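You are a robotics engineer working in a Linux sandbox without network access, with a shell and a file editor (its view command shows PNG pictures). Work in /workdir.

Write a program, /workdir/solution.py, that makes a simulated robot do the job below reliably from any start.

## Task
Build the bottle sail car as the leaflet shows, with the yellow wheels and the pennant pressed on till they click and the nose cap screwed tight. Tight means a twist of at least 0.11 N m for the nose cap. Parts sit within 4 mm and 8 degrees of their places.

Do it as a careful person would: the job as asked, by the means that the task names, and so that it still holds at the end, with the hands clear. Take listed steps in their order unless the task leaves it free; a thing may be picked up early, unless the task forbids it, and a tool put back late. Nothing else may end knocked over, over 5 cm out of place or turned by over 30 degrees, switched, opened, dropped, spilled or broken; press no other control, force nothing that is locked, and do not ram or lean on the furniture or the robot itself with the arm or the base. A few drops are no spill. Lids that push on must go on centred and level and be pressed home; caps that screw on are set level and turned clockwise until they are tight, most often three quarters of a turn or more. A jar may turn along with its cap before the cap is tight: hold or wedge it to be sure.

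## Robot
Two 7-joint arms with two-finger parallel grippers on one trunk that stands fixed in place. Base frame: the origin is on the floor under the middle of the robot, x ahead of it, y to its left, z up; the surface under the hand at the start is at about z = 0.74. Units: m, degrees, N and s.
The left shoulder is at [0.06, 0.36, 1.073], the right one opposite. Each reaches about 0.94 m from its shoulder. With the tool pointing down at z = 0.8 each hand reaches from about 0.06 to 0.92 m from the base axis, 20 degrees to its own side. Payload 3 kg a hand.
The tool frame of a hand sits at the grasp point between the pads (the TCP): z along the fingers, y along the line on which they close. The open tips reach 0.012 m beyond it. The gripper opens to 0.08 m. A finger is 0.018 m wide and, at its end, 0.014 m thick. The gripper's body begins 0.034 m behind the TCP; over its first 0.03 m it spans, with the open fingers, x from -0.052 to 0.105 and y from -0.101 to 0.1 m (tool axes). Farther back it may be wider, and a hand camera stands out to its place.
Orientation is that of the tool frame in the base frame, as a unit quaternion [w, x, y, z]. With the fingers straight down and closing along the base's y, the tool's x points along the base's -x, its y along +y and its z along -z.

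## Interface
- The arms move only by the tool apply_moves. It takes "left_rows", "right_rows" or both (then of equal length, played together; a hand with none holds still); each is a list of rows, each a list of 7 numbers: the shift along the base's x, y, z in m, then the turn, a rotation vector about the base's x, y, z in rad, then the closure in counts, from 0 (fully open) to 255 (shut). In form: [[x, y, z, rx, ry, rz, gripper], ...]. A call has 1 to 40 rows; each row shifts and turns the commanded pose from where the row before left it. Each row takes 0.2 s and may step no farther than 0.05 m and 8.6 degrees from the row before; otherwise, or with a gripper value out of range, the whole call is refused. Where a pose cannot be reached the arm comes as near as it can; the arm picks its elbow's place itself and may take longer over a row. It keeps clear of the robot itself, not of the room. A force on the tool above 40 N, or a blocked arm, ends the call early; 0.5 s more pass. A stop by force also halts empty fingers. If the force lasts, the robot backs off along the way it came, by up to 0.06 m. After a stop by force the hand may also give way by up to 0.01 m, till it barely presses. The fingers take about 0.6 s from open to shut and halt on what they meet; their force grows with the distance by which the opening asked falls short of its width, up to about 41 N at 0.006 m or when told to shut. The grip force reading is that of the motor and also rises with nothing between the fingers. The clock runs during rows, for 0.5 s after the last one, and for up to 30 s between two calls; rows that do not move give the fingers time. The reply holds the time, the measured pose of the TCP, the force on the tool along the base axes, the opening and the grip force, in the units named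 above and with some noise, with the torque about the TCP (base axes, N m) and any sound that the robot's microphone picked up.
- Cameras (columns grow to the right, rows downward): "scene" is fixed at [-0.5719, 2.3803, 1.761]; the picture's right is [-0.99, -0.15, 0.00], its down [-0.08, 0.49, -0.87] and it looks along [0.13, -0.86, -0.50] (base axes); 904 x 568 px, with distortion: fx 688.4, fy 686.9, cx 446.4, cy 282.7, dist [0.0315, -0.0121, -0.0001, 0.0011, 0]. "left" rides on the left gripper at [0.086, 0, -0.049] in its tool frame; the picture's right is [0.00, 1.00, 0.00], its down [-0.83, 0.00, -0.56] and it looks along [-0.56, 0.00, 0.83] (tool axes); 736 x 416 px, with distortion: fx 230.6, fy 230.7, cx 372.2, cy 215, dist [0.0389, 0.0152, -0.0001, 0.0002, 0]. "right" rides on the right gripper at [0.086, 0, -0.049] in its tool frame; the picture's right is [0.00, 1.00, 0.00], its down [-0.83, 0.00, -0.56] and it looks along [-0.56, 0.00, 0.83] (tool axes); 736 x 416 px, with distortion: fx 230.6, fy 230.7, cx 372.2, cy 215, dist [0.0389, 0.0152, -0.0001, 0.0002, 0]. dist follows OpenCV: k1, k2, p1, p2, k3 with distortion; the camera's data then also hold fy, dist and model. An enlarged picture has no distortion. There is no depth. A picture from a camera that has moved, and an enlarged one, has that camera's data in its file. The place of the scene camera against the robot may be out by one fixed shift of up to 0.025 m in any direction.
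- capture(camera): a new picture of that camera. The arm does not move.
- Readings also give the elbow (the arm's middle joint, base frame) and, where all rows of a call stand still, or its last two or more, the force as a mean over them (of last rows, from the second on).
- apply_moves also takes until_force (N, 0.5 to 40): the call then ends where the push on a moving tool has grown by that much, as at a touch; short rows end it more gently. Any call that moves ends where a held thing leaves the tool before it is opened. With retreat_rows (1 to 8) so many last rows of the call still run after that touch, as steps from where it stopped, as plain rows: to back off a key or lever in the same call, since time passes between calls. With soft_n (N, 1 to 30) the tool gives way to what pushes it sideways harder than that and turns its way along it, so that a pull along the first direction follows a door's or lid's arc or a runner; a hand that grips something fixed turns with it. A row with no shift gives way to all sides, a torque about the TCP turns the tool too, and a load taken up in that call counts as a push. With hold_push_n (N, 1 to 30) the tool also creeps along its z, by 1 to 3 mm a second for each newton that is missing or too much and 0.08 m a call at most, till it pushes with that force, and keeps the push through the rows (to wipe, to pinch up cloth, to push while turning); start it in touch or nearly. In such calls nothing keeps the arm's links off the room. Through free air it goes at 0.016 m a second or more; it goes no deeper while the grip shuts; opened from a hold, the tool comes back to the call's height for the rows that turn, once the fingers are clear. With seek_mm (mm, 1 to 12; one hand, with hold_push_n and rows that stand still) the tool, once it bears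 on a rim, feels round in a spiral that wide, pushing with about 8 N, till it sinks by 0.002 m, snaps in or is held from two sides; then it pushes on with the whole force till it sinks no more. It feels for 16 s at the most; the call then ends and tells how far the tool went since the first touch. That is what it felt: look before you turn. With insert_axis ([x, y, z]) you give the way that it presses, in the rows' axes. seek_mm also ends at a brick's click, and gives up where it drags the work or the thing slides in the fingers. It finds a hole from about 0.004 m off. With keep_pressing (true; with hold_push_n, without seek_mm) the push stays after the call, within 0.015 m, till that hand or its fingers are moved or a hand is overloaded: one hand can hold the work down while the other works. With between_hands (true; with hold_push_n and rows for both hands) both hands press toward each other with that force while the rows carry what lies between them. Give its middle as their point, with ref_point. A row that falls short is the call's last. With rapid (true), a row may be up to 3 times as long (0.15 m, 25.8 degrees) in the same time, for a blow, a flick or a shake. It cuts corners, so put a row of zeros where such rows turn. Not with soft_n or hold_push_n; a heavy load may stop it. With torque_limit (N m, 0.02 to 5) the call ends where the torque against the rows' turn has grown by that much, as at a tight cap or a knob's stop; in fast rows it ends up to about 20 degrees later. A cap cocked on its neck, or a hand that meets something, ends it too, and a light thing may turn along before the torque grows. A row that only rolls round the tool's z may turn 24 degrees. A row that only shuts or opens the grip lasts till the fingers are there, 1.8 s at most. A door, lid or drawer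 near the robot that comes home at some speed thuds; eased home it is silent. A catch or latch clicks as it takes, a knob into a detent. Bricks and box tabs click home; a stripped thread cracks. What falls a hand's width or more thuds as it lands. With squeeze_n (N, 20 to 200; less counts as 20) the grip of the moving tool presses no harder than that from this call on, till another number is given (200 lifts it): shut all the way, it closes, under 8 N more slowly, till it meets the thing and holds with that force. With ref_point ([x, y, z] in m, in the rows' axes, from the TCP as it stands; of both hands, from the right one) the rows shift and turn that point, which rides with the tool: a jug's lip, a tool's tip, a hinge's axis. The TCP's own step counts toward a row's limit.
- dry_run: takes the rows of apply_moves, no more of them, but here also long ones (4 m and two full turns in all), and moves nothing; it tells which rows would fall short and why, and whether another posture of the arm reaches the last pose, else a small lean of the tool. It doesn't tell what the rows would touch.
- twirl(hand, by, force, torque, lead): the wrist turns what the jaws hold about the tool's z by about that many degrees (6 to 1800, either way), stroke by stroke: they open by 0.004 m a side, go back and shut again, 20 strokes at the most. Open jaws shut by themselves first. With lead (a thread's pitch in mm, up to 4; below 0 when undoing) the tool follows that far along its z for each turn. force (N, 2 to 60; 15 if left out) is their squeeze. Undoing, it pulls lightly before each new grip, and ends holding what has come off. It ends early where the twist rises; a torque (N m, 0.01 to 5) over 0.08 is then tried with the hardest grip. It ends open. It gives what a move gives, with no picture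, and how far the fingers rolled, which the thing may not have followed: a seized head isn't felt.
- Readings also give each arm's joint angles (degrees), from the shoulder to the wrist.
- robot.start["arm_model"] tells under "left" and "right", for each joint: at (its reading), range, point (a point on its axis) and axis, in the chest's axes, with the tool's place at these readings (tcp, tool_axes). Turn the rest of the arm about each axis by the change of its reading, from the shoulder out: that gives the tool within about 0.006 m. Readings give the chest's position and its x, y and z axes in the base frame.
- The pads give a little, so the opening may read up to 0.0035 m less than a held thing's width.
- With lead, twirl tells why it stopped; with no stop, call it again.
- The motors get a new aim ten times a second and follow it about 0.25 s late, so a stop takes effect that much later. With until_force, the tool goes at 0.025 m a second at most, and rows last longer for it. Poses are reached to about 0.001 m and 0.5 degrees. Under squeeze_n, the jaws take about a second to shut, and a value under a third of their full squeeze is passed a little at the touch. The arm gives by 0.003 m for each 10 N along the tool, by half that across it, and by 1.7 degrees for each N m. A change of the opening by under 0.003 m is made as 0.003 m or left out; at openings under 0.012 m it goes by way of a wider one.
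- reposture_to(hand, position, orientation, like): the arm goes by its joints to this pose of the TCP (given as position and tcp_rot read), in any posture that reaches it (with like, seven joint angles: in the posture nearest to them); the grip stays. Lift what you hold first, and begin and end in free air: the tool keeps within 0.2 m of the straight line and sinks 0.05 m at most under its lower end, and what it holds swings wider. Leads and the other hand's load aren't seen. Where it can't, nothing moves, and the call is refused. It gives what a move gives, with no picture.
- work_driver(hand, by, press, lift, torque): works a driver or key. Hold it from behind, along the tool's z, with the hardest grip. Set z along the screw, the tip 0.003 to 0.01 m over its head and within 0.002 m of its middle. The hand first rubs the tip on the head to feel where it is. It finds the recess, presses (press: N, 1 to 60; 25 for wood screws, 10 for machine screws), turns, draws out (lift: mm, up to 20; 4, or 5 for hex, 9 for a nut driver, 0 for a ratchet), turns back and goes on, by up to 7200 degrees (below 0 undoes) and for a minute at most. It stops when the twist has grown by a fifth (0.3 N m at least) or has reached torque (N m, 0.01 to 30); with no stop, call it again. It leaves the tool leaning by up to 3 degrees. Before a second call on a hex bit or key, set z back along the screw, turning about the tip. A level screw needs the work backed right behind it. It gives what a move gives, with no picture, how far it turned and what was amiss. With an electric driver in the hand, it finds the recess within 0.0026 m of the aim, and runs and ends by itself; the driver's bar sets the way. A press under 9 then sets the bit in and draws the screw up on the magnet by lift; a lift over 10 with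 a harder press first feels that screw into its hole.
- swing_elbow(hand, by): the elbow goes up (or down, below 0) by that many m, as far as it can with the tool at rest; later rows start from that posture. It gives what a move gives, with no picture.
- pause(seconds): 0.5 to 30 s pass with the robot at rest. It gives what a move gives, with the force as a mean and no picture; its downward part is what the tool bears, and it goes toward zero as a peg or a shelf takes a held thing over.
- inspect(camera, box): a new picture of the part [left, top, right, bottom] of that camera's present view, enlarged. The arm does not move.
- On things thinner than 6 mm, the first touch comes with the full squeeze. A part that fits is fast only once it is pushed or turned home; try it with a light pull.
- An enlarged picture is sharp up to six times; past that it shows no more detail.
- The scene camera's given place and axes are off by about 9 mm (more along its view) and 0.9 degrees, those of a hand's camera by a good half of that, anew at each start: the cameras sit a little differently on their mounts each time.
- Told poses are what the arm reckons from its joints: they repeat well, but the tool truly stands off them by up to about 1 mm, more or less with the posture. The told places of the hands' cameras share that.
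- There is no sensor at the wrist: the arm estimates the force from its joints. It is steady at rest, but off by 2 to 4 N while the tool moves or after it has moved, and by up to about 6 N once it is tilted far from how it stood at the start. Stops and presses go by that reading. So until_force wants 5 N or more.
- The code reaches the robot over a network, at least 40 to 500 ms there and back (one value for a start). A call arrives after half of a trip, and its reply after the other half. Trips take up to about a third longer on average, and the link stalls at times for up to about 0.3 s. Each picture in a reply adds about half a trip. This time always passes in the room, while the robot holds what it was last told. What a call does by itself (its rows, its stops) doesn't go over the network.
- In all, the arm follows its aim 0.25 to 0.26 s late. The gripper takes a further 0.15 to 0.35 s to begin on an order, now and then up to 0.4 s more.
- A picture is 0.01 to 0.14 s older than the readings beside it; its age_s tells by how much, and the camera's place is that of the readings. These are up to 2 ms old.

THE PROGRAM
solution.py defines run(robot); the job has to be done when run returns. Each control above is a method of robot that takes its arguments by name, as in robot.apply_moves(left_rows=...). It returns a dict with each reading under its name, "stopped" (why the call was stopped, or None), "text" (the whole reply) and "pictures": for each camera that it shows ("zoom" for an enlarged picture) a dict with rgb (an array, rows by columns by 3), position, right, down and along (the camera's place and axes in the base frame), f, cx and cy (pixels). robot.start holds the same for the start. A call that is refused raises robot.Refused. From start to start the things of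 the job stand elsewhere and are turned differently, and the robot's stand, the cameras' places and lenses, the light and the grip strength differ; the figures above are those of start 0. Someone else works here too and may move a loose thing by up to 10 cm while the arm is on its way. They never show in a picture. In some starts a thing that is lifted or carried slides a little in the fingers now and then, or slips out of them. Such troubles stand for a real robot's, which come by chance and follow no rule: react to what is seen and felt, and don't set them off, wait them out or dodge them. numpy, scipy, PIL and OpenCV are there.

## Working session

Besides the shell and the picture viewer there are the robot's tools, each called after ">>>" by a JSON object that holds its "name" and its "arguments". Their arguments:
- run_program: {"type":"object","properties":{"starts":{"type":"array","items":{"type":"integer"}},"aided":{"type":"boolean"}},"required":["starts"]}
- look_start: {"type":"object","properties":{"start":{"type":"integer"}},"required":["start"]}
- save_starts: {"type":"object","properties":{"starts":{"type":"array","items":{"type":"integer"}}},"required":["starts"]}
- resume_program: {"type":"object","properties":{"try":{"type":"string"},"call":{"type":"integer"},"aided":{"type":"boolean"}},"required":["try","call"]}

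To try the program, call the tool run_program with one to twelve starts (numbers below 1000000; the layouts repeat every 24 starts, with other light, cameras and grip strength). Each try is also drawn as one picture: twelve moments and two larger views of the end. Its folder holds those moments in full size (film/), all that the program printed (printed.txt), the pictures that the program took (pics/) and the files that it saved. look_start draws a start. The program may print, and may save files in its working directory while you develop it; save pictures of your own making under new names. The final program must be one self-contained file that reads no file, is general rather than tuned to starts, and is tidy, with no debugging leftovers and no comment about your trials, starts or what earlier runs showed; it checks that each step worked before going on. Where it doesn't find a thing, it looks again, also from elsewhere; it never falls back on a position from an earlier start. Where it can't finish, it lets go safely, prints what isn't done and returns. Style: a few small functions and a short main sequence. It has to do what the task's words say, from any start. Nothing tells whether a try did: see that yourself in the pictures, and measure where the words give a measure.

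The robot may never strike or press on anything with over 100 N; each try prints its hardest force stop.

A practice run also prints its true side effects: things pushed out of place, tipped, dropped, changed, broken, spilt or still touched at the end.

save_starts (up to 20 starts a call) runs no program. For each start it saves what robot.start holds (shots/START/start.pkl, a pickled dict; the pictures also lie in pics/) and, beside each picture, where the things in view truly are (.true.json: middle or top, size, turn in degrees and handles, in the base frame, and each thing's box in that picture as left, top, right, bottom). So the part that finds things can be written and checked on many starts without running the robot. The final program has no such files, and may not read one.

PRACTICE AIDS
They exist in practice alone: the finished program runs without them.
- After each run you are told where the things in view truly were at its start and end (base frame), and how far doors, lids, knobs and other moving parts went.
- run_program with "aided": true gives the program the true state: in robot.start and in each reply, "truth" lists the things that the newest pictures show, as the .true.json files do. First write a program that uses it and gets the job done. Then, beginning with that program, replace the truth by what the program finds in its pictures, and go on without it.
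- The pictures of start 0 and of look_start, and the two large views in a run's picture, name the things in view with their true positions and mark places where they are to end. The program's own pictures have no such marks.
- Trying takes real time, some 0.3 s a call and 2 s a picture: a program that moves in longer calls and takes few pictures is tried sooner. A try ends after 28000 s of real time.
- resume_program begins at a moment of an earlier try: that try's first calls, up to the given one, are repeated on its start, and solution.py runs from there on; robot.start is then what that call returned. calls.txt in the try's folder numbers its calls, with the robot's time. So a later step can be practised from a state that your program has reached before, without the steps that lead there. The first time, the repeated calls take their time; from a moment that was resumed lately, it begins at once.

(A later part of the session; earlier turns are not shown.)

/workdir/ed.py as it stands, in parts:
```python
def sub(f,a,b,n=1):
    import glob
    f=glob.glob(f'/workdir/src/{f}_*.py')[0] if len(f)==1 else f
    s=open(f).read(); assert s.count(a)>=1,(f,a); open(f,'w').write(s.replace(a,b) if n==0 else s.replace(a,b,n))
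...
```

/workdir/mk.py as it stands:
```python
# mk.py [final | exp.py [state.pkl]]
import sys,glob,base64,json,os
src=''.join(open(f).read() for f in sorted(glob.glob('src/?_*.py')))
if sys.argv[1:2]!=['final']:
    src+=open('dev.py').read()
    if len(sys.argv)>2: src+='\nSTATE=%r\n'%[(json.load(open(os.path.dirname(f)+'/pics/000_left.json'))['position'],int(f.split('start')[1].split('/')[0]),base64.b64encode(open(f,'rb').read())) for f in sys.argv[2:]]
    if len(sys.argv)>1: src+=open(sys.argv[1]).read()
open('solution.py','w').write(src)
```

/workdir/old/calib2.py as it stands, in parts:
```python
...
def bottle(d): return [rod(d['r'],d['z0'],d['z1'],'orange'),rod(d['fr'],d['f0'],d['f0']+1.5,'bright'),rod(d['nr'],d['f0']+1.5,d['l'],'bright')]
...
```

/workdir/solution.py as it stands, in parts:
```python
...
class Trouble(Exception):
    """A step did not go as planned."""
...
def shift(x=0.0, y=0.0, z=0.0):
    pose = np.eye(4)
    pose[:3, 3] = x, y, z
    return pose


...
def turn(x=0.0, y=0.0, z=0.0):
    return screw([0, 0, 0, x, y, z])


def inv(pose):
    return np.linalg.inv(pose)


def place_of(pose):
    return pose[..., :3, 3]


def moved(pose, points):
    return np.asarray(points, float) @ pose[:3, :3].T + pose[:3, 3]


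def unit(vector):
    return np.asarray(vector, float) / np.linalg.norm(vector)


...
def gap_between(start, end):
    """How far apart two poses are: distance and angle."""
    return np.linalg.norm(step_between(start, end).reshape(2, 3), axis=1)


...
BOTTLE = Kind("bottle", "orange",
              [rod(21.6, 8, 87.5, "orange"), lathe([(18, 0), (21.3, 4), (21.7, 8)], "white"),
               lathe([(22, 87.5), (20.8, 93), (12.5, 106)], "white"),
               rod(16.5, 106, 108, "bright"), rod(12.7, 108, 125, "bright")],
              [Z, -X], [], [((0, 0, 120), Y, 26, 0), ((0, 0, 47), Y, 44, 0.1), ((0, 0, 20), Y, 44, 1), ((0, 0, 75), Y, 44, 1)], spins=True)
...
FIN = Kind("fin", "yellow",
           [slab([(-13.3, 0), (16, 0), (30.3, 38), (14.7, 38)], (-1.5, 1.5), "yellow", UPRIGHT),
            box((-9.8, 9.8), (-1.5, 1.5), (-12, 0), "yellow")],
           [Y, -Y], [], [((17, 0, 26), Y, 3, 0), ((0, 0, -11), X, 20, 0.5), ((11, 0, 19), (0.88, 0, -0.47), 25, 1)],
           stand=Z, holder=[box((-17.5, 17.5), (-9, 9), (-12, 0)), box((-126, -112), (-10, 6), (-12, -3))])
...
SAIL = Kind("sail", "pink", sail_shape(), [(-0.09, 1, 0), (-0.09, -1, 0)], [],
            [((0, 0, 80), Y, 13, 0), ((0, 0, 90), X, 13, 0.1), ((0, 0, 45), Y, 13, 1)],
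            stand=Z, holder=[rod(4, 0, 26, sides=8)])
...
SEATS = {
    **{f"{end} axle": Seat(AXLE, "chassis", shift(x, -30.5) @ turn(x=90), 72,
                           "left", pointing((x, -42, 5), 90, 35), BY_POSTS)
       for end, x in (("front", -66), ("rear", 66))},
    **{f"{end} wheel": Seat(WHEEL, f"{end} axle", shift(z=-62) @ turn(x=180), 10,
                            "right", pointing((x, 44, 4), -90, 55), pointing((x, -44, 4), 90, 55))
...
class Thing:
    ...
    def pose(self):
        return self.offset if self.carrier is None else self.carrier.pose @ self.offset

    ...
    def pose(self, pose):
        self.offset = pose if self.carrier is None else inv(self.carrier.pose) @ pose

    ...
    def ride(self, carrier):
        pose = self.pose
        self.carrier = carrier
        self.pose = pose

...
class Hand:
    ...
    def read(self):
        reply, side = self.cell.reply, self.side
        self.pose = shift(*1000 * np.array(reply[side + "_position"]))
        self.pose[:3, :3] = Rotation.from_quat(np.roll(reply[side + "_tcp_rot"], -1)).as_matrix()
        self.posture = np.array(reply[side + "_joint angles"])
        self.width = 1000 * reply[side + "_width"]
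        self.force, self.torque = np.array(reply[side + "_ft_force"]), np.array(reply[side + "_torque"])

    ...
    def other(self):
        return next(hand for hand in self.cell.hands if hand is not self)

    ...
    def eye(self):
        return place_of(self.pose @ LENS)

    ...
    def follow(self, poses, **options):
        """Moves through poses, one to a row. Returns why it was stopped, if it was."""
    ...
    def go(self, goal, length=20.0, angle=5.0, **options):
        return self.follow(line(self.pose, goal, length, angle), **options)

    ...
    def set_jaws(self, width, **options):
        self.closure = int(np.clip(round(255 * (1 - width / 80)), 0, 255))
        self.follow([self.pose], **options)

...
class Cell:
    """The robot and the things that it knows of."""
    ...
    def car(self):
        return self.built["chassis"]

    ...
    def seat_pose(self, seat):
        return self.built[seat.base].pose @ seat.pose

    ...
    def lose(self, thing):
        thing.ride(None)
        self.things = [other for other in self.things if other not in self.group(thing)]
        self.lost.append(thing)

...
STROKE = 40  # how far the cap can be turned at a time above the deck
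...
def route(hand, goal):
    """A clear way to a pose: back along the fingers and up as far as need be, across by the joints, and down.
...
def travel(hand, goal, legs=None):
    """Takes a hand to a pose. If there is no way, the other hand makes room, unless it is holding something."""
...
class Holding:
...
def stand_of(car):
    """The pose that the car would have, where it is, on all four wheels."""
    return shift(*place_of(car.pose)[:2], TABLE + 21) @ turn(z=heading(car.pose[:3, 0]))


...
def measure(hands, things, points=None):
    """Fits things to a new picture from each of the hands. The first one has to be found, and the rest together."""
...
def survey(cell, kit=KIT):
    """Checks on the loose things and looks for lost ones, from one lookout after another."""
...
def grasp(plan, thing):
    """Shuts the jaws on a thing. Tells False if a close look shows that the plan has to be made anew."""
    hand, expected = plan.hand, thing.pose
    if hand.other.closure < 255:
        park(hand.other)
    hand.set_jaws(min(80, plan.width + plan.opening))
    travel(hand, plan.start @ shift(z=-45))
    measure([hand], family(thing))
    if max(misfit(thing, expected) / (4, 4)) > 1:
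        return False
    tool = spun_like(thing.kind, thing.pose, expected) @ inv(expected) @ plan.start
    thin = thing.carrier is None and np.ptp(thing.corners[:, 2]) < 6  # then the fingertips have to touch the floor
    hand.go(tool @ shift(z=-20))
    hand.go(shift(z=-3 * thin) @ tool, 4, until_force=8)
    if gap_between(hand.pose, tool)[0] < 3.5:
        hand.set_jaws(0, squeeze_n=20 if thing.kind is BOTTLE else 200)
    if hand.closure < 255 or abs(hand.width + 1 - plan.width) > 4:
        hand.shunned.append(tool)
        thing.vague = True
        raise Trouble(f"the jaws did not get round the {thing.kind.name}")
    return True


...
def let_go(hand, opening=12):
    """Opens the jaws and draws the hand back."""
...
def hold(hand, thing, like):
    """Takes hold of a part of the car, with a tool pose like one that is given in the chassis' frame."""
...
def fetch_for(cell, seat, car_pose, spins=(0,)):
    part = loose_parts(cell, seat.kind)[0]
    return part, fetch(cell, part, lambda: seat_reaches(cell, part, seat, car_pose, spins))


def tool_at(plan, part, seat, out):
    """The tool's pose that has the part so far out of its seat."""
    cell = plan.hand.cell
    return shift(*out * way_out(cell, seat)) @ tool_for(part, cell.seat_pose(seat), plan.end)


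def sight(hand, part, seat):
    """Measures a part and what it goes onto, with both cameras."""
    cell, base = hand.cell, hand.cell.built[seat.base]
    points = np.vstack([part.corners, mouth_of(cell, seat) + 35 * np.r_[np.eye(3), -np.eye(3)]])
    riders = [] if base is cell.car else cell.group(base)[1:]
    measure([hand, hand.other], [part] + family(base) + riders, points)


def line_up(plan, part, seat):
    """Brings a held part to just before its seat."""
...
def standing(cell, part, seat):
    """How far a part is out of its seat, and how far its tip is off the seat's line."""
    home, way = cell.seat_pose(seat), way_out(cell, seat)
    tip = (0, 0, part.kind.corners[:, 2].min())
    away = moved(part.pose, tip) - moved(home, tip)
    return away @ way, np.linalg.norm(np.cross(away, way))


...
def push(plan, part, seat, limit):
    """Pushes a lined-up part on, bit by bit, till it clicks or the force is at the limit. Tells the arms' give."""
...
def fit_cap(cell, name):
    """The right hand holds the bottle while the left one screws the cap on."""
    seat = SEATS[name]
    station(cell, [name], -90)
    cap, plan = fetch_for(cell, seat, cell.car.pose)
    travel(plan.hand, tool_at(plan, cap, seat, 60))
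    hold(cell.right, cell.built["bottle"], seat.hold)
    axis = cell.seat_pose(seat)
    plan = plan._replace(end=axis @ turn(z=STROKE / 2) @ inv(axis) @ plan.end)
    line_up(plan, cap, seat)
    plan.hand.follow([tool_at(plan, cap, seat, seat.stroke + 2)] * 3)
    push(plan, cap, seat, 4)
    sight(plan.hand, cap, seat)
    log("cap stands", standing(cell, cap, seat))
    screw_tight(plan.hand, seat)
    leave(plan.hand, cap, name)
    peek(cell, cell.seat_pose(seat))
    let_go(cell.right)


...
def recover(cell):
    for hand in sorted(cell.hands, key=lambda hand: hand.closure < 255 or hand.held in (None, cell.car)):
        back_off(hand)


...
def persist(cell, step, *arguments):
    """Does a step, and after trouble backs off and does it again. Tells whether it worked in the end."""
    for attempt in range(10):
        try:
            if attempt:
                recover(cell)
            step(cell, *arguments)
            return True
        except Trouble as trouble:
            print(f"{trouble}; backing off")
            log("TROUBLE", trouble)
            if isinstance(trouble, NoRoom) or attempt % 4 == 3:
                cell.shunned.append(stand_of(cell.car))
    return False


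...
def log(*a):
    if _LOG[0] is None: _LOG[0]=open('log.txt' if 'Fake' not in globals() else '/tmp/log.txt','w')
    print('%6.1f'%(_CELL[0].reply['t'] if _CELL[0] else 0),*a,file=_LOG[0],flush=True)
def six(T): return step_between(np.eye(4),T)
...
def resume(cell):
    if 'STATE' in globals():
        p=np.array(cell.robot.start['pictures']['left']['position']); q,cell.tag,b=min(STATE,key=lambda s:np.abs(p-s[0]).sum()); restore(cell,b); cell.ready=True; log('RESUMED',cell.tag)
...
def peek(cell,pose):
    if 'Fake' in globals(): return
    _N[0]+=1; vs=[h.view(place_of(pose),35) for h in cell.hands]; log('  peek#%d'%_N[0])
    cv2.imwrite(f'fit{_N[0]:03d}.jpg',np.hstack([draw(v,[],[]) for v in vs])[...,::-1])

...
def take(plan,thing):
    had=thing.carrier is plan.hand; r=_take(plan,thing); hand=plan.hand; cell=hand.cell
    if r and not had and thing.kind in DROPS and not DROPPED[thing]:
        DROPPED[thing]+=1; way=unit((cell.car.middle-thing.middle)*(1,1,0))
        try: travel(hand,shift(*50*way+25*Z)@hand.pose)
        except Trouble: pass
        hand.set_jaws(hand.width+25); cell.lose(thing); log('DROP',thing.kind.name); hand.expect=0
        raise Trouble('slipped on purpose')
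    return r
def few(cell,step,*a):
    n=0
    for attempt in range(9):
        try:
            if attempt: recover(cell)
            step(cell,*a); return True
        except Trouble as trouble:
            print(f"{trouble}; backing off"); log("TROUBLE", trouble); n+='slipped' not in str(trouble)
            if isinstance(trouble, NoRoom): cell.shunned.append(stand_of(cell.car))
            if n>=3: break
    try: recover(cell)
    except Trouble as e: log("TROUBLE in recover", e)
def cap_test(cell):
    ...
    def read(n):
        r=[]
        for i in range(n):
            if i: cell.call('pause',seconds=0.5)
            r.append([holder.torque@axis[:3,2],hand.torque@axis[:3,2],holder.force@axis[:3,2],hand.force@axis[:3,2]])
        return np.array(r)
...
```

```bash
cd /workdir; for r in runs/02[1-7]*; do [ -f $r/log.txt ] || continue; n=$(grep -c "SLIP/REF" $r/log.txt); echo "== $r slips $n lifts $(grep -c squeeze_n $r/log.txt) T=$(tail -1 $r/log.txt | awk '{print $1}')"; awk '/ grasp plan/{g=$NF; k++} /squeeze_n/{t=$1} /SLIP\/REF/{print "    ",g,"grasp#"k,"t",$1,"after",$1-t}' $r/log.txt; done
```

```text
== runs/021_start49 slips 0 lifts 13 T=1065.2
== runs/021_start53 slips 0 lifts 13 T=942.1
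== runs/021_start56 slips 0 lifts 12 T=845.5
== runs/022_start52 slips 0 lifts 16 T=1066.9
== runs/022_start54 slips 0 lifts 2 T=627.8
== runs/022_start64 slips 0 lifts 4 T=426.1
== runs/023_start0 slips 0 lifts 0 T=183.0
== runs/024_start73 slips 1 lifts 3 T=553.5
     mast grasp#3 t 473.9 after 6.5
== runs/024_start78 slips 0 lifts 5 T=695.0
== runs/024_start80 slips 2 lifts 8 T=695.7
     bottle grasp#1 t 298.9 after 5.8
     sail grasp#7 t 522.9 after 4.6
== runs/025_start101 slips 0 lifts 6 T=673.5
== runs/025_start102 slips 0 lifts 9 T=691.0
== runs/025_start104 slips 0 lifts 17 T=953.8
== runs/026_start125 slips 0 lifts 21 T=1258.9
== runs/026_start126 slips 0 lifts 19 T=1157.2
== runs/026_start128 slips 0 lifts 20 T=1520.8
== runs/027_start125 slips 0 lifts 10 T=494.2
== runs/027_start126 slips 0 lifts 3 T=260.3
== runs/027_start128 slips 0 lifts 5 T=269.0
```

```bash
cd /workdir; cat ed.py; python - <<'E'
from ed import *
sub('h','''        hand.set_jaws(0, squeeze_n=20 if thing.kind is BOTTLE else 200)
    if hand.closure < 255 or abs(hand.width + 1 - plan.width) > 4:''','''        hand.set_jaws(0, squeeze_n=20 if soft else 200)
    if hand.closure < 255 or not -4 - 2.5 * soft < hand.width + 1 - plan.width < 4:''')
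sub('h','''    hand, expected = plan.hand, thing.pose
    if hand.other.closure''','''    hand, expected, soft = plan.hand, thing.pose, thing.kind in (BOTTLE, SAIL)
    if hand.other.closure''')
E
cat > e18.py <<'E'

# dev: cap strokes with torque stops, then drops
_take=take; DROPS=collections.defaultdict(list)
def take(plan,thing):
    had=thing.carrier is plan.hand; r=_take(plan,thing); hand=plan.hand; cell=hand.cell
    if r and not had and DROPS[thing.kind]:
        tilt=DROPS[thing.kind].pop(0); way=unit((cell.car.middle-thing.middle)*(1,1,0))
        for sign in (1,-1):
            about=shift(*thing.middle); T=shift(*50*way+15*Z)@about@turn(*sign*tilt*thing.pose[:3,0])@inv(about)@hand.pose
            if legs:=route(hand,T): travel(hand,T,legs); break
        hand.set_jaws(hand.width+25); cell.lose(thing); log('DROP',thing.kind.name); hand.expect=0
        raise Trouble('slipped on purpose')
    return r
def few(cell,step,*a):
    n=0
    for attempt in range(9):
        try:
            if attempt: recover(cell)
            step(cell,*a); return True
        except Trouble as trouble:
            print(f"{trouble}; backing off"); log("TROUBLE", trouble); n+='slipped' not in str(trouble)
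            if isinstance(trouble, NoRoom): cell.shunned.append(stand_of(cell.car))
            if n>=3: break
    try: recover(cell)
    except Trouble as e: log("TROUBLE in recover", e)
def cap_test(cell,limit,step,profile):
    seat=SEATS['cap']; survey(cell); bottle=cell.built['bottle']; up=shift(z=15)
    hold(cell.right,bottle,seat.hold); cell.right.go(up@cell.right.pose,3); bottle.pose=up@bottle.pose
    seat=seat._replace(tool=up@seat.tool); cap,plan=fetch_for(cell,seat,cell.car.pose); hand,holder=plan.hand,cell.right
    axis=cell.seat_pose(seat); plan=plan._replace(end=axis@turn(z=STROKE/2)@inv(axis)@plan.end)
    line_up(plan,cap,seat); hand.follow([tool_at(plan,cap,seat,seat.stroke+2)]*3); push(plan,cap,seat,4); sight(hand,cap,seat); log('cap stands',standing(cell,cap,seat))
    axis,start=cell.seat_pose(seat),hand.pose; n=axis[:3,2]; total=0; stops=0
    spin=lambda a,T: axis@turn(z=-a)@inv(axis)@T
    def report(tag,p0,idle,stop): log(tag,'turned %.1f own %.3f (abs %.3f) holder %.3f F %.1f %.1f z %.1f w %.1f %.1f'%(gap_between(p0,hand.pose)[1],(hand.torque-idle)@n,hand.torque@n,holder.torque@n,hand.force@n,holder.force@n,moved(inv(axis),place_of(hand.pose))[2],hand.width,holder.width),(stop or '')[:110],cell.reply.get('heard') or '')
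    def regrip(k):
        hand.set_jaws(40); hand.go(shift(*-0.25*min(k,20)*n)@start,20,7); hand.set_jaws(0); hand.follow([shift(*-0.6*n)@hand.pose]*2)
    for stroke in range(34):
        p0,idle=hand.pose,hand.torque
        stop=hand.follow([spin(a,p0) for a in np.arange(step,STROKE+.1,step)],torque_limit=limit); total+=gap_between(p0,hand.pose)[1]
        report('stroke %d total %.0f'%(stroke,total),p0,idle,stop)
        stops=stops+1 if stop else 0
        if stops>=2: break
        regrip(total/STROKE)
        if stroke%4==3: peek(cell,axis)
    if profile:
        regrip(total/STROKE); p0,idle=hand.pose,hand.torque
        for a in range(20):
            stop=hand.follow([spin(2,hand.pose)]*3); report('profile',p0,idle,stop)
            if abs((hand.torque-idle)@n)>1.0 or cell.reply.get('heard'): break
    cap.ride(bottle); cell.built['cap']=cap; let_go(hand,10); measure([hand],[cap,bottle]); log('cap at',six(cap.offset)); peek(cell,axis)
    cell.right.go(inv(up)@cell.right.pose,3); bottle.pose=inv(up)@bottle.pose; let_go(cell.right)
def run(robot):
    cell=Cell(robot); resume(cell)
    if few(cell,fill,'bottle'): few(cell,cap_test,*{126:(0.2,2,True),125:(0.2,4,False),128:(0.3,4,False)}[cell.tag])
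    if cell.tag==125:
        DROPS[SAIL]+=[0]
        if few(cell,fill,'mast') and few(cell,fill,'sail'):
            s=SEATS['sail']; SEATS['sail']=s._replace(pose=s.pose@turn(z=20)); few(cell,set_right,'sail'); SEATS['sail']=s; cell.built['sail'].offset=s.pose
            few(cell,check_over)
    if cell.tag==126:
        DROPS[FIN]+=[45]; few(cell,fill,'fin')
    if cell.tag==128:
        DROPS[SAIL]+=[40]
        few(cell,fill,'mast') and few(cell,fill,'sail')
    few(cell,stand_clear)
E
python mk.py e18.py runs/026_start12{5,6,8}/state_front_axle.pkl; python -c "import ast;ast.parse(open('solution.py').read())"
```

```text
def sub(f,a,b,n=1):
    import glob
    f=glob.glob(f'/workdir/src/{f}_*.py')[0] if len(f)==1 else f
    s=open(f).read(); assert s.count(a)>=1,(f,a); open(f,'w').write(s.replace(a,b) if n==0 else s.replace(a,b,n))
def cut(f,a,b,new):
    """replace from start of a up to start of b (b None: to the end)"""
    import glob
    f=glob.glob(f'/workdir/src/{f}_*.py')[0] if len(f)==1 else f
    s=open(f).read(); i=s.index(a); j=len(s) if b is None else s.index(b,i+1); open(f,'w').write(s[:i]+new+s[j:])
```

>>> {"name": "run_program", "arguments": {"starts": [125,126,128]}}

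```text
start 125: the program ran to its end; ended at 597 s after 396 calls; force stops 0; side effects: none; picture: runs/028_start125/film.png
truly, at the start (base frame, m): car chassis middle [0.724, 0.041, 0.762], turned -76.0 degrees; wheel axle middle [0.706, 0.389, 0.77], turned -91.0 degrees; wheel axle middle [0.705, 0.314, 0.77], turned -91.0 degrees; body bottle middle [0.593, 0.221, 0.802], turned -72.0 degrees; sail mast middle [0.81, -0.3, 0.837], turned -92.0 degrees; striped sail middle [0.8, -0.182, 0.794], turned -92.0 degrees; tail fin middle [0.682, -0.276, 0.774], turned -92.0 degrees; cap wheel middle [0.829, 0.389, 0.77], turned -91.0 degrees; cap wheel middle [0.828, 0.314, 0.77], turned -91.0 degrees; nose cap middle [0.901, 0.514, 0.746], turned -29.0 degrees; mast pennant middle [0.637, -0.123, 0.754], turned -23.0 degrees; sail car first parts board middle [0.758, 0.313, 0.756], turned -91.0 degrees; sail car second parts board middle [0.739, -0.219, 0.757], turned -92.0 degrees
truly, at the end (base frame, m): car chassis middle [0.725, 0.039, 0.762], turned -76.0 degrees; wheel axle middle [0.706, 0.389, 0.77], turned -91.0 degrees; wheel axle middle [0.705, 0.314, 0.77], turned -91.0 degrees; body bottle middle [0.72, 0.066, 0.778], turned 15.0 degrees; sail mast middle [0.738, -0.01, 0.845], turned -108.0 degrees; striped sail middle [0.746, -0.04, 0.871], turned -76.0 degrees; tail fin middle [0.682, -0.276, 0.774], turned -92.0 degrees; cap wheel middle [0.829, 0.389, 0.77], turned -91.0 degrees; cap wheel middle [0.828, 0.314, 0.77], turned -91.0 degrees; nose cap middle [0.707, 0.123, 0.777], turned -167.0 degrees; mast pennant middle [0.638, -0.123, 0.754], turned -23.0 degrees
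truly, parts that move: pink kit box right side turns from 90 (shut) to 0 (open) degrees: 0 at the start, 0 to 0 on the way, 0 at the end
slipped on purpose; backing off

start 126: the program ran to its end; ended at 387 s after 269 calls; force stops 0; side effects: none; picture: runs/028_start126/film.png
truly, at the start (base frame, m): car chassis middle [0.662, 0.045, 0.762], turned -94.0 degrees; wheel axle middle [0.612, 0.388, 0.77], turned -87.0 degrees; wheel axle middle [0.616, 0.314, 0.77], turned -87.0 degrees; body bottle middle [0.824, 0.066, 0.802], turned -118.0 degrees; sail mast middle [0.792, -0.349, 0.836], turned -91.0 degrees; striped sail middle [0.778, -0.23, 0.794], turned -91.0 degrees; tail fin middle [0.662, -0.326, 0.774], turned -91.0 degrees; cap wheel middle [0.735, 0.396, 0.77], turned -87.0 degrees; cap wheel middle [0.738, 0.322, 0.77], turned -87.0 degrees; nose cap middle [0.68, 0.519, 0.746], turned -85.0 degrees; mast pennant middle [0.719, -0.209, 0.754], turned -122.0 degrees; sail car first parts board middle [0.669, 0.316, 0.756], turned -87.0 degrees; sail car second parts board middle [0.718, -0.269, 0.757], turned -91.0 degrees
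truly, at the end (base frame, m): car chassis middle [0.72, 0.019, 0.762], turned -90.0 degrees; wheel axle middle [0.612, 0.388, 0.77], turned -87.0 degrees; wheel axle middle [0.616, 0.314, 0.77], turned -87.0 degrees; body bottle middle [0.72, 0.046, 0.778], turned 0.0 degrees; sail mast middle [0.791, -0.349, 0.836], turned -91.0 degrees; striped sail middle [0.778, -0.23, 0.794], turned -91.0 degrees; tail fin middle [0.7, -0.265, 0.751], turned -44.0 degrees; cap wheel middle [0.735, 0.396, 0.77], turned -87.0 degrees; cap wheel middle [0.738, 0.322, 0.77], turned -87.0 degrees; nose cap middle [0.72, 0.108, 0.777], turned 2.0 degrees; mast pennant middle [0.718, -0.209, 0.754], turned -122.0 degrees; sail car first parts board middle [0.669, 0.316, 0.756], turned -87.0 degrees; sail car second parts board middle [0.717, -0.268, 0.757], turned -91.0 degrees
slipped on purpose; backing off
the jaws did not get round the fin; backing off
the fin can't be reached; backing off
the jaws did not get round the fin; backing off

start 128: the program ran to its end; ended at 2318 s after 1475 calls; force stops 0; side effects: none; picture: runs/028_start128/film.png
truly, at the start (base frame, m): car chassis middle [0.719, 0.123, 0.762], turned -82.0 degrees; wheel axle middle [0.643, 0.497, 0.77], turned -99.0 degrees; wheel axle middle [0.631, 0.423, 0.77], turned -99.0 degrees; body bottle middle [0.613, 0.206, 0.802], turned -69.0 degrees; sail mast middle [0.745, -0.26, 0.836], turned -80.0 degrees; striped sail middle [0.711, -0.145, 0.794], turned -80.0 degrees; tail fin middle [0.614, -0.26, 0.774], turned -80.0 degrees; cap wheel middle [0.765, 0.48, 0.77], turned -99.0 degrees; cap wheel middle [0.753, 0.406, 0.77], turned -99.0 degrees; nose cap middle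 [0.615, 0.0, 0.746], turned 6.0 degrees; mast pennant middle [0.554, -0.151, 0.754], turned 175.0 degrees; sail car second parts board middle [0.658, -0.194, 0.757], turned -80.0 degrees; sail car first parts board middle [0.684, 0.415, 0.756], turned -99.0 degrees
truly, at the end (base frame, m): car chassis middle [0.665, 0.1, 0.762], turned -123.0 degrees; wheel axle middle [0.643, 0.497, 0.77], turned -99.0 degrees; wheel axle middle [0.631, 0.423, 0.77], turned -99.0 degrees; body bottle middle [0.679, 0.121, 0.779], turned -31.0 degrees; sail mast middle [0.637, 0.06, 0.845], turned 158.0 degrees; striped sail middle [0.727, 0.069, 0.744], turned -83.0 degrees; tail fin middle [0.613, -0.26, 0.774], turned -80.0 degrees; cap wheel middle [0.765, 0.48, 0.77], turned -99.0 degrees; cap wheel middle [0.753, 0.406, 0.77], turned -99.0 degrees; nose cap middle [0.608, -0.007, 0.746], turned 6.0 degrees; mast pennant middle [0.553, -0.151, 0.754], turned 176.0 degrees; sail car first parts board middle [0.684, 0.415, 0.756], turned -99.0 degrees; sail car second parts board middle [0.657, -0.193, 0.757], turned -80.0 degrees
the left hand did not arrive: there is no clear way; backing off
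the left hand did not arrive: there is no clear way; backing off
the left hand did not arrive: there is no clear way; backing off
slipped on purpose; backing off
no grip on the sail serves; backing off
the sail can't be reached; backing off
no grip on the sail serves; backing off
```

```bash
cd /workdir; for s in 125 126; do echo "== $s"; grep -E "stroke|profile|cap stands|cap at|TEXT" runs/028_start$s/log.txt | sed -E 's/ +/ /g' | cut -c1-200; done
```

```text
== 125
 156.8 cap stands (np.float64(5.8845575637446), np.float64(0.30681570679325426))
 161.3 stroke 0 total 40 turned 39.9 own 0.080 (abs 0.348) holder -0.102 F 4.4 -6.7 z 24.9 w 31.7 40.3 
 169.5 stroke 1 total 80 turned 40.3 own 0.101 (abs 0.334) holder 0.077 F -1.5 -2.4 z 24.9 w 31.7 40.3 
 177.3 stroke 2 total 120 turned 40.0 own -0.023 (abs 0.323) holder 0.109 F 0.7 -4.0 z 25.4 w 31.3 40.3 
 185.1 stroke 3 total 160 turned 40.0 own 0.112 (abs 0.367) holder -0.041 F -0.2 -1.9 z 24.5 w 31.3 40.3 
 194.1 stroke 4 total 200 turned 39.8 own 0.174 (abs 0.363) holder -0.026 F -0.6 -1.3 z 23.6 w 31.7 40.3 stopped in row 10 (left hand): the torque grew by the amount asked; the commanded pose is now t
 202.2 stroke 5 total 240 turned 40.2 own 0.136 (abs 0.403) holder -0.064 F 1.5 -2.3 z 23.7 w 31.7 40.3 
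 210.0 stroke 6 total 260 turned 19.6 own 0.230 (abs 0.414) holder -0.039 F -0.3 -2.7 z 24.3 w 31.3 40.3 stopped in row 6 (left hand): the torque grew by the amount asked; the commanded pose is now th
 217.2 stroke 7 total 300 turned 40.1 own 0.137 (abs 0.440) holder -0.224 F -0.4 -1.9 z 23.6 w 31.3 40.3 
 225.6 stroke 8 total 340 turned 40.0 own 0.170 (abs 0.401) holder -0.138 F -0.9 -1.0 z 23.2 w 31.7 40.3 
 234.0 stroke 9 total 380 turned 40.1 own 0.148 (abs 0.310) holder -0.109 F -0.6 -3.6 z 23.5 w 31.7 40.3 
 241.6 stroke 10 total 420 turned 40.0 own -0.117 (abs 0.284) holder -0.018 F -0.7 -1.8 z 22.7 w 31.7 40.3 
 249.4 stroke 11 total 460 turned 39.7 own 0.038 (abs 0.448) holder -0.133 F -0.6 -2.2 z 22.9 w 31.3 40.3 
 257.6 stroke 12 total 499 turned 39.7 own 0.088 (abs 0.334) holder -0.114 F -1.1 -2.1 z 22.2 w 31.3 40.3 
 265.2 stroke 13 total 539 turned 39.9 own 0.144 (abs 0.368) holder -0.169 F -0.7 -1.4 z 22.3 w 31.7 40.3 
 272.8 stroke 14 total 579 turned 40.0 own 0.006 (abs 0.352) holder -0.013 F 0.0 -1.8 z 22.4 w 31.7 40.3 
 281.0 stroke 15 total 619 turned 39.9 own 0.243 (abs 0.530) holder -0.402 F 0.7 -2.6 z 22.1 w 31.3 40.3 
 288.3 stroke 16 total 630 turned 10.6 own 0.051 (abs 0.270) holder -0.182 F 1.1 -3.6 z 21.0 w 31.3 40.3 stopped in row 4 (left hand): the torque grew by the amount asked; the commanded pose is now th
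 294.6 stroke 17 total 651 turned 21.2 own -0.142 (abs 0.215) holder 0.064 F -0.9 -2.1 z 21.3 w 31.3 40.3 stopped in row 7 (left hand): the torque grew by the amount asked; the commanded pose is now t
 297.4 cap at [ 0.2 0. 115.3 0.6 -0.2 166.8]
== 126
 124.3 cap stands (np.float64(6.198642426165777), np.float64(0.2914160342244356))
 130.8 stroke 0 total 40 turned 40.1 own 0.029 (abs 0.129) holder -0.057 F 5.9 -4.8 z 25.4 w 31.3 40.1 
 140.5 stroke 1 total 80 turned 39.9 own 0.152 (abs 0.265) holder 0.012 F 1.6 -2.1 z 25.7 w 31.5 40.1 
 150.8 stroke 2 total 120 turned 40.0 own 0.003 (abs 0.116) holder -0.166 F 1.7 0.1 z 23.9 w 31.5 40.1 
 162.9 stroke 3 total 151 turned 31.2 own 0.066 (abs 0.103) holder -0.156 F 0.3 0.7 z 24.2 w 31.3 40.1 stopped in row 17 (left hand): the torque grew by the amount asked; the commanded pose is now the
 173.3 stroke 4 total 177 turned 25.5 own -0.023 (abs 0.036) holder 0.146 F 0.6 1.3 z 24.6 w 31.5 40.1 stopped in row 14 (left hand): the torque grew by the amount asked; the commanded pose is now the
 179.3 profile turned 2.2 own -0.064 (abs 0.078) holder 0.019 F 1.5 0.7 z 24.4 w 31.5 40.1 
 180.5 profile turned 4.0 own 0.009 (abs 0.151) holder -0.062 F 1.0 1.4 z 24.4 w 31.5 40.1 
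 181.7 profile turned 6.2 own 0.097 (abs 0.239) holder -0.180 F 0.9 0.9 z 24.1 w 31.5 40.1 
 182.8 profile turned 8.2 own 0.029 (abs 0.171) holder -0.120 F 0.1 1.2 z 24.4 w 31.5 40.1 
 184.1 profile turned 10.0 own -0.084 (abs 0.058) holder -0.067 F 1.4 1.2 z 24.1 w 31.5 40.1 
 185.2 profile turned 12.3 own -0.113 (abs 0.029) holder 0.105 F 1.2 0.5 z 24.0 w 31.5 40.1 
 186.4 profile turned 14.2 own 0.025 (abs 0.166) holder -0.084 F 2.1 -0.0 z 24.0 w 31.5 40.1 
 187.5 profile turned 16.0 own 0.002 (abs 0.144) holder -0.093 F 1.0 0.7 z 24.2 w 31.5 40.1 
 188.7 profile turned 18.1 own -0.125 (abs 0.017) holder -0.101 F 0.1 1.0 z 24.2 w 31.5 40.1 
 189.8 profile turned 20.0 own -0.056 (abs 0.086) holder -0.142 F 0.9 0.8 z 24.2 w 31.5 40.1 
 191.0 profile turned 22.2 own 0.019 (abs 0.160) holder -0.130 F 2.0 0.5 z 24.0 w 31.5 40.1 
 192.2 profile turned 24.2 own -0.002 (abs 0.140) holder -0.235 F 1.5 0.5 z 24.0 w 31.5 40.1 
 193.3 profile turned 26.2 own -0.079 (abs 0.062) holder -0.197 F 1.4 1.6 z 24.2 w 31.5 40.1 
 194.5 profile turned 28.1 own 0.001 (abs 0.143) holder -0.161 F 0.8 1.4 z 24.2 w 31.5 40.1 
 195.7 profile turned 30.2 own 0.007 (abs 0.148) holder -0.232 F 0.7 2.0 z 24.1 w 31.5 40.1 
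 196.9 profile turned 32.2 own -0.039 (abs 0.103) holder -0.204 F 0.9 2.3 z 24.1 w 31.5 40.1 
 198.0 profile turned 34.2 own 0.087 (abs 0.229) holder -0.165 F -0.0 2.2 z 24.1 w 31.5 40.1 
 199.2 profile turned 36.4 own 0.022 (abs 0.164) holder -0.146 F 0.7 1.6 z 24.0 w 31.5 40.1 
 200.3 profile turned 38.1 own 0.087 (abs 0.228) holder -0.124 F 0.8 1.8 z 24.1 w 31.5 40.1 
 201.5 profile turned 40.0 own 0.054 (abs 0.195) holder -0.232 F 0.2 1.5 z 23.9 w 31.5 40.1 
 204.0 cap at [ -0.1 -0.2 118.6 0.2 -0. -48.4]
```

```bash
cd /workdir; cat > /tmp/tq.py <<'E'
import numpy as np,sys
np.set_printoptions(precision=3,suppress=True,linewidth=200)
def load(r):
    L=[l.split() for l in open(f'runs/{r}/postures.txt')]
    return [(l[0],float(l[1]),np.array(l[2:9],float),np.array(l[9:21],float).reshape(3,4),np.array(l[21:24],float),np.array(l[24:27],float),np.array(l[27:30],float),np.array(l[30:33],float)) for l in L]
if __name__=='__main__':
  for r in ('028_start125','028_start126','028_start128'):
    D=load(r)
    for side in ('left','right'):
        M=np.array([d[3][:,:3].T@d[5] for d in D if d[0]==side]); print(r,side,len(M),'mean',M.mean(0),'sd',M.std(0),'diff sd',np.diff(M,axis=0).std(0)/2**.5)
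  D=load('028_start125')
  for d in D:
    if d[0]=='left' and 150<d[1]<298: print('%.1f'%d[1],'M tool',d[3][:,:3].T@d[5],'F tool',(d[3][:,:3].T@d[4]).round(1),'j7 %.1f'%d[2][6])
E
python /tmp/tq.py
```

```text
028_start125 left 143 mean [-0.29  -0.106 -0.144] sd [0.187 0.192 0.099] diff sd [0.095 0.125 0.072]
028_start125 right 77 mean [ 0.015 -0.156 -0.138] sd [0.179 0.152 0.116] diff sd [0.136 0.121 0.097]
028_start126 left 87 mean [ 0.021  0.071 -0.11 ] sd [0.087 0.072 0.083] diff sd [0.073 0.061 0.057]
028_start126 right 59 mean [ 0.032  0.045 -0.132] sd [0.122 0.108 0.08 ] diff sd [0.085 0.086 0.064]
028_start128 left 191 mean [ 0.001 -0.045  0.133] sd [0.1   0.098 0.069] diff sd [0.078 0.077 0.056]
028_start128 right 271 mean [-0.008  0.022 -0.056] sd [0.134 0.125 0.08 ] diff sd [0.093 0.097 0.063]
150.8 M tool [-0.366 -0.27  -0.176] F tool [ 2.3 -1.8 -0.9] j7 58.5
152.0 M tool [-0.259 -0.244 -0.35 ] F tool [ 2.7 -1.9 -0.3] j7 58.5
153.2 M tool [-0.34  -0.214 -0.261] F tool [ 2.4 -3.4 -0.2] j7 58.5
154.4 M tool [-0.425 -0.121 -0.175] F tool [ 1.2 -2.2 -3.1] j7 58.6
155.6 M tool [-0.406 -0.125 -0.19 ] F tool [ 0.9 -2.4 -4.2] j7 58.6
156.8 M tool [-0.434 -0.107 -0.123] F tool [ 0.7 -2.  -5.8] j7 58.7
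161.3 M tool [-0.436  0.004 -0.206] F tool [-0.5 -2.3 -4.5] j7 5.7
162.9 M tool [-0.48   0.213 -0.21 ] F tool [-0.7 -2.1  0.3] j7 5.2
164.7 M tool [-0.317 -0.101 -0.133] F tool [ 1.9 -1.3 -0.4] j7 59.3
165.9 M tool [-0.309 -0.144 -0.157] F tool [ 2.1 -1.8 -0.2] j7 59.1
166.9 M tool [-0.309 -0.119 -0.131] F tool [ 2.  -1.9 -0.3] j7 59.1
169.5 M tool [-0.337 -0.038 -0.23 ] F tool [ 1.8 -2.1  0.9] j7 5.0
170.7 M tool [-0.283 -0.041 -0.265] F tool [ 1.2 -2.5  1.7] j7 5.1
172.5 M tool [-0.372 -0.239 -0.066] F tool [ 2.2 -1.5 -1.2] j7 59.3
173.7 M tool [-0.43  -0.289 -0.188] F tool [ 2.8 -1.6 -0.7] j7 59.3
174.7 M tool [-0.445 -0.209 -0.203] F tool [ 2.  -1.4 -2.2] j7 59.3
177.3 M tool [-0.413 -0.017 -0.19 ] F tool [-0.6 -1.5 -0.5] j7 5.9
178.5 M tool [-0.462  0.077 -0.204] F tool [-0.8 -3.2  0.7] j7 5.9
180.3 M tool [-0.312 -0.3   -0.151] F tool [ 2.9 -0.9 -0.2] j7 59.2
181.5 M tool [-0.271 -0.317 -0.179] F tool [ 2.5 -0.5  0.3] j7 59.1
182.5 M tool [-0.268 -0.315 -0.169] F tool [ 2.3 -0.6  0.6] j7 59.1
185.1 M tool [-0.448 -0.042 -0.223] F tool [ 1.1 -0.8 -0.2] j7 5.5
186.6 M tool [-0.452 -0.122 -0.121] F tool [ 0.5 -2.6  0. ] j7 5.6
188.6 M tool [-0.28  -0.137 -0.102] F tool [ 1.7 -1.7 -0.2] j7 59.4
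189.8 M tool [-0.304 -0.137 -0.106] F tool [ 1.7 -1.6 -0.3] j7 59.4
190.8 M tool [-0.317 -0.139 -0.081] F tool [ 1.7 -1.5 -0.2] j7 59.4
194.1 M tool [-0.593 -0.096 -0.164] F tool [ 1.2 -2.8  0.2] j7 6.1
195.6 M tool [-0.606 -0.111 -0.154] F tool [ 1.  -3.7 -0. ] j7 6.1
197.4 M tool [-0.399 -0.143 -0.155] F tool [ 1.9 -2.5  0.2] j7 59.4
198.6 M tool [-0.312 -0.205 -0.174] F tool [ 2.5 -4.2 -0.5] j7 59.3
199.6 M tool [-0.377 -0.13  -0.143] F tool [ 1.7 -3.  -1.7] j7 59.4
202.2 M tool [-0.432  0.015 -0.267] F tool [-0.3 -4.7 -1.4] j7 5.6
203.4 M tool [-0.421  0.076 -0.3  ] F tool [-0.5 -3.5  0.7] j7 5.8
205.2 M tool [-0.246 -0.42  -0.011] F tool [ 3.5 -2.   0.7] j7 59.1
206.4 M tool [-0.281 -0.429 -0.052] F tool [ 3.6 -2.1  0.4] j7 59.0
207.4 M tool [-0.329 -0.353 -0.069] F tool [ 2.7 -1.8 -1. ] j7 59.2
210.0 M tool [-0.514 -0.182 -0.247] F tool [ 2.3 -2.9 -0.5] j7 34.6
211.2 M tool [-0.45  -0.137 -0.251] F tool [ 2.7 -3.3  0.6] j7 35.0
212.4 M tool [-0.364 -0.153 -0.193] F tool [ 2.5 -2.1  0.6] j7 59.8
213.6 M tool [-0.417 -0.223 -0.224] F tool [ 2.6 -1.6  0.7] j7 59.7
214.6 M tool [-0.431 -0.266 -0.157] F tool [ 1.6 -1.5 -0.9] j7 59.7
217.2 M tool [-0.447  0.038 -0.3  ] F tool [ 0.1 -3.4  0.4] j7 6.0
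218.7 M tool [-0.434  0.012 -0.3  ] F tool [ 0.5 -2.4  0.3] j7 5.9
220.5 M tool [-0.336 -0.275 -0.129] F tool [ 3.  -2.6  0.9] j7 59.2
221.7 M tool [-0.272 -0.226 -0.147] F tool [ 3.3 -2.9  0.4] j7 59.0
222.7 M tool [-0.229 -0.23  -0.159] F tool [ 2.4 -1.8 -1. ] j7 59.1
225.6 M tool [-0.669  0.044 -0.178] F tool [ 0.2 -3.3  0.9] j7 6.0
226.8 M tool [-0.594  0.049 -0.225] F tool [-0.4 -2.9  1.6] j7 5.8
228.6 M tool [-0.458 -0.111 -0.126] F tool [ 1.8 -2.1  0.1] j7 59.3
229.6 M tool [-0.218 -0.043 -0.175] F tool [ 1.8 -1.8 -0.5] j7 59.3
230.6 M tool [-0.198 -0.079 -0.098] F tool [ 1.2 -1.2 -1.8] j7 59.4
234.0 M tool [-0.53   0.099 -0.131] F tool [-0.1 -3.7  0.7] j7 5.9
235.0 M tool [-0.447 -0.01  -0.163] F tool [ 0.2 -2.4  0.4] j7 5.8
236.8 M tool [-0.495 -0.187 -0.098] F tool [ 3.1 -3.3  0.2] j7 59.3
238.0 M tool [-0.666 -0.28  -0.167] F tool [ 3.1 -4.1  0.2] j7 59.2
239.0 M tool [-0.669 -0.282 -0.177] F tool [ 3.2 -4.4  0.3] j7 59.2
241.6 M tool [-0.409 -0.131 -0.152] F tool [-1.1 -3.1  1.2] j7 5.7
242.8 M tool [-0.508 -0.    -0.095] F tool [-1.1 -2.4  0.8] j7 5.2
244.6 M tool [-0.338 -0.282 -0.299] F tool [ 3.2 -3.   1.1] j7 59.7
245.8 M tool [-0.335 -0.306 -0.315] F tool [ 3.5 -3.   1. ] j7 59.5
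246.8 M tool [-0.278 -0.382 -0.333] F tool [ 3.2 -2.  -0.3] j7 59.6
249.4 M tool [-0.358  0.047 -0.344] F tool [ 1.  -2.4  0.3] j7 6.9
250.6 M tool [-0.328 -0.17  -0.256] F tool [ 1.2 -1.4  0.3] j7 6.0
252.4 M tool [-0.235 -0.461 -0.243] F tool [ 3.6 -2.3  0.4] j7 59.4
253.6 M tool [-0.22  -0.447 -0.185] F tool [ 3.6 -2.4  0.1] j7 59.3
254.6 M tool [-0.288 -0.451 -0.156] F tool [ 2.9 -1.3 -1.2] j7 59.3
257.6 M tool [-0.581 -0.086 -0.138] F tool [ 1.2 -4.1  0.7] j7 6.2
258.8 M tool [-0.551 -0.191 -0.136] F tool [ 1.9 -2.7  0. ] j7 6.2
260.6 M tool [-0.206 -0.416 -0.142] F tool [ 3.3 -0.5 -0.5] j7 59.1
261.6 M tool [-0.32  -0.376 -0.132] F tool [ 3.1 -1.  -0.6] j7 59.0
262.6 M tool [-0.304 -0.379 -0.125] F tool [ 3.2 -1.  -0.6] j7 59.0
265.2 M tool [-0.54   0.039 -0.191] F tool [-0.4 -4.6  0.9] j7 5.6
266.2 M tool [-0.408  0.065 -0.26 ] F tool [ 0.3 -2.6  0. ] j7 5.1
268.0 M tool [-0.289 -0.031 -0.201] F tool [ 1.  -1.5  0.1] j7 59.7
269.2 M tool [-0.422 -0.159 -0.145] F tool [ 1.4 -1.8  0.1] j7 59.7
270.2 M tool [-0.463 -0.129 -0.194] F tool [ 0.6 -1.6 -1.4] j7 59.7
272.8 M tool [-0.544  0.191 -0.169] F tool [-1.6 -3.3  0.6] j7 6.3
274.3 M tool [-0.457  0.108 -0.155] F tool [-0.1 -2.1  0.3] j7 6.0
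276.2 M tool [-0.299 -0.444 -0.183] F tool [ 3.1 -2.1 -1. ] j7 59.7
277.4 M tool [-0.286 -0.388 -0.147] F tool [ 3.  -1.5 -0.8] j7 59.7
278.4 M tool [-0.366 -0.349 -0.167] F tool [ 2.2 -1.5 -2.1] j7 59.7
281.0 M tool [-0.606 -0.058 -0.341] F tool [-0.3 -3.9 -0.6] j7 6.2
282.2 M tool [-0.527 -0.063 -0.273] F tool [ 0.  -2.6 -0.3] j7 6.2
284.1 M tool [-0.235 -0.176 -0.149] F tool [ 2.4 -1.3  0.2] j7 60.0
285.3 M tool [-0.277 -0.167 -0.098] F tool [ 2.3 -1.4  0.2] j7 59.9
286.3 M tool [-0.31  -0.272 -0.116] F tool [ 2.  -1.  -1.6] j7 60.0
288.3 M tool [-0.395 -0.186 -0.139] F tool [ 1.1 -1.8 -1.6] j7 47.2
289.5 M tool [-0.408 -0.17  -0.14 ] F tool [ 1.2 -2.3 -1.1] j7 47.5
290.5 M tool [-0.272 -0.549 -0.071] F tool [ 4.3 -2.   0.3] j7 60.2
291.7 M tool [-0.28  -0.394 -0.234] F tool [ 4.4 -1.5  0. ] j7 60.1
292.7 M tool [-0.3   -0.319 -0.268] F tool [ 3.4 -0.5 -1.3] j7 60.2
294.6 M tool [-0.479 -0.265 -0.047] F tool [ 2.8 -1.9 -0.1] j7 33.7
295.8 M tool [-0.496 -0.294 -0.12 ] F tool [ 2.9 -2.   0. ] j7 33.7
297.4 M tool [-0.27  -0.309 -0.256] F tool [ 2.4 -2.1  1.6] j7 33.8
```

```bash
cd /workdir; grep peek runs/028_start125/log.txt; python - <<'E'
import cv2,numpy as np,re
ns=[int(x) for x in re.findall(r'peek#(\d+)',open('runs/028_start125/log.txt').read())]
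ims=[cv2.resize(cv2.imread(f'runs/028_start125/fit{n:03d}.jpg'),None,fx=.62,fy=.62,interpolation=cv2.INTER_AREA) for n in ns]
ims+=[0*ims[0]]*(6-len(ims))
cv2.imwrite('/tmp/v.jpg',np.vstack([np.hstack(ims[i:i+2]) for i in (0,2,4)]))
E
```

```text
 190.8   peek#17
 222.7   peek#18
 254.6   peek#19
 286.3   peek#20
 297.4   peek#22
```

View /tmp/v.jpg

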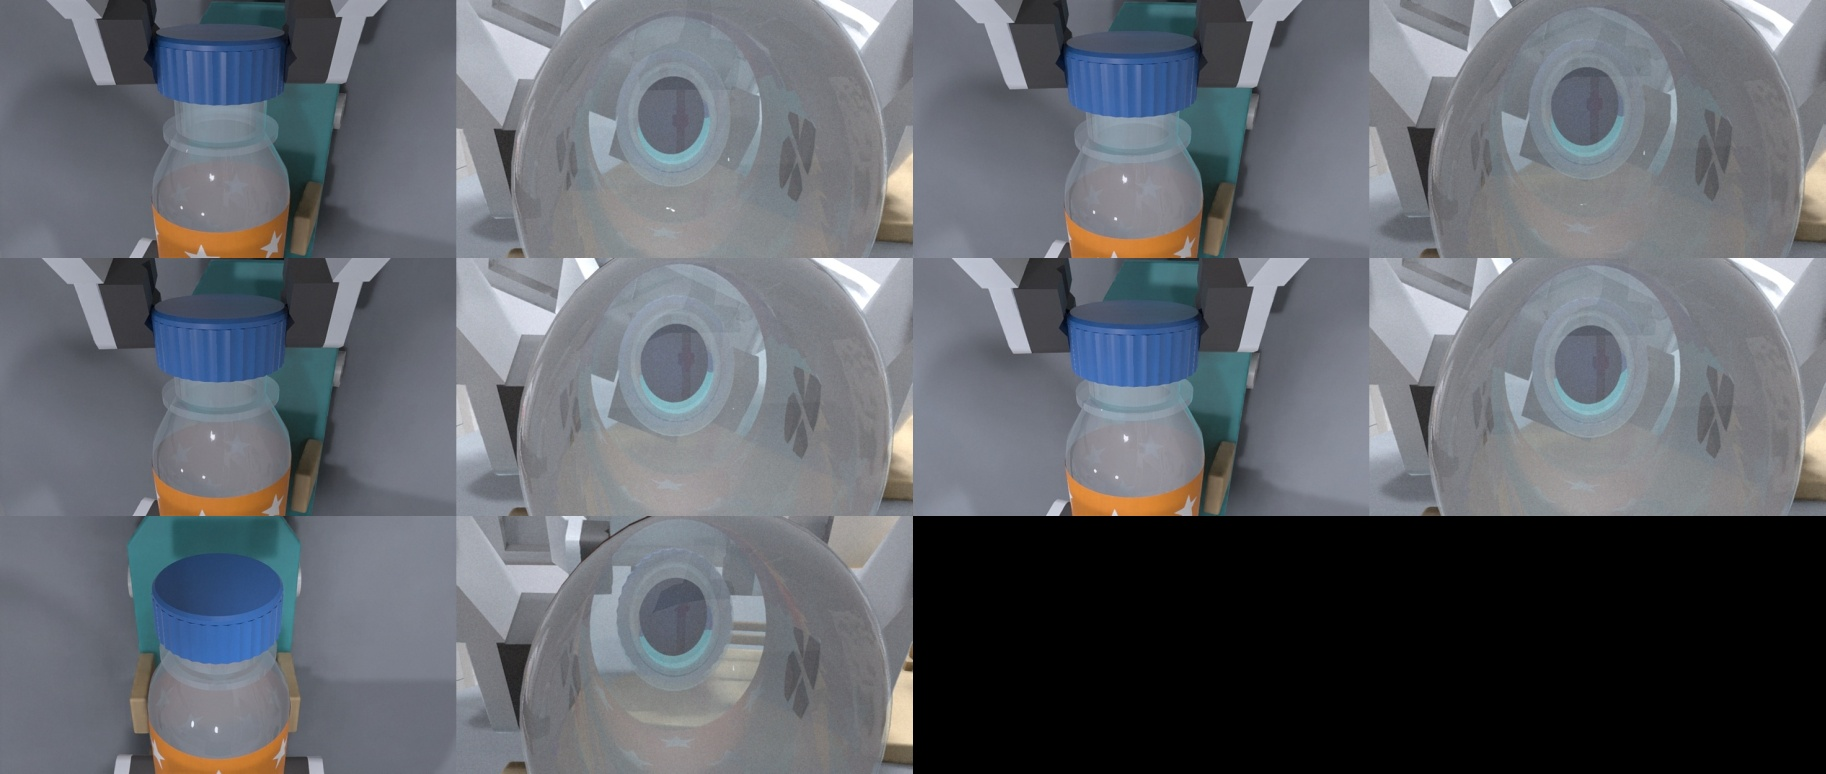

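```bash
cd /workdir; awk '$2>283 && $2<289' runs/028_start125/calls.txt | tr '\n' ';'; cat > /tmp/ax.py <<'E'
import sys; sys.path.insert(0,'/tmp'); from tq import *
from scipy.spatial.transform import Rotation as R
D=[d for d in load('028_start125') if d[0]=='left']
for t0,t1 in ((278.4,281.0),(270.2,272.8),(262.6,265.2),(254.6,257.6)):
    a,b=[[d for d in D if abs(d[1]-t)<.06][0][3] for t in (t0,t1)]
    Q=b[:,:3]@a[:,:3].T; n=-R.from_matrix(Q).as_rotvec(); n/=np.linalg.norm(n)
    p=np.linalg.lstsq(np.vstack([np.eye(3)-Q,n]),np.r_[b[:,3]-Q@a[:,3],n@a[:,3]],rcond=None)[0]; print(n.round(4).tolist(),p.round(2).tolist(),a[:,3])
E
python /tmp/ax.py; cp solution.py /tmp/sol028.py
```

```text
192 284.1 s apply_moves;193 285.3 s apply_moves;194 286.3 s apply_moves;195 286.4 s inspect;196 286.6 s inspect;197 288.3 s apply_moves;[-0.2357, 0.9718, -0.0036] [702.71, 135.05, 792.95] [703.3 135.2 794.2]
[-0.2433, 0.9699, 0.0028] [701.74, 135.46, 793.32] [702.7 135.7 793.9]
[-0.2454, 0.9694, -0.0032] [702.28, 135.74, 793.56] [702.5 135.8 794.2]
[-0.2452, 0.9694, -0.007] [702.3, 135.24, 793.26] [702.9 135.4 794.1]
```

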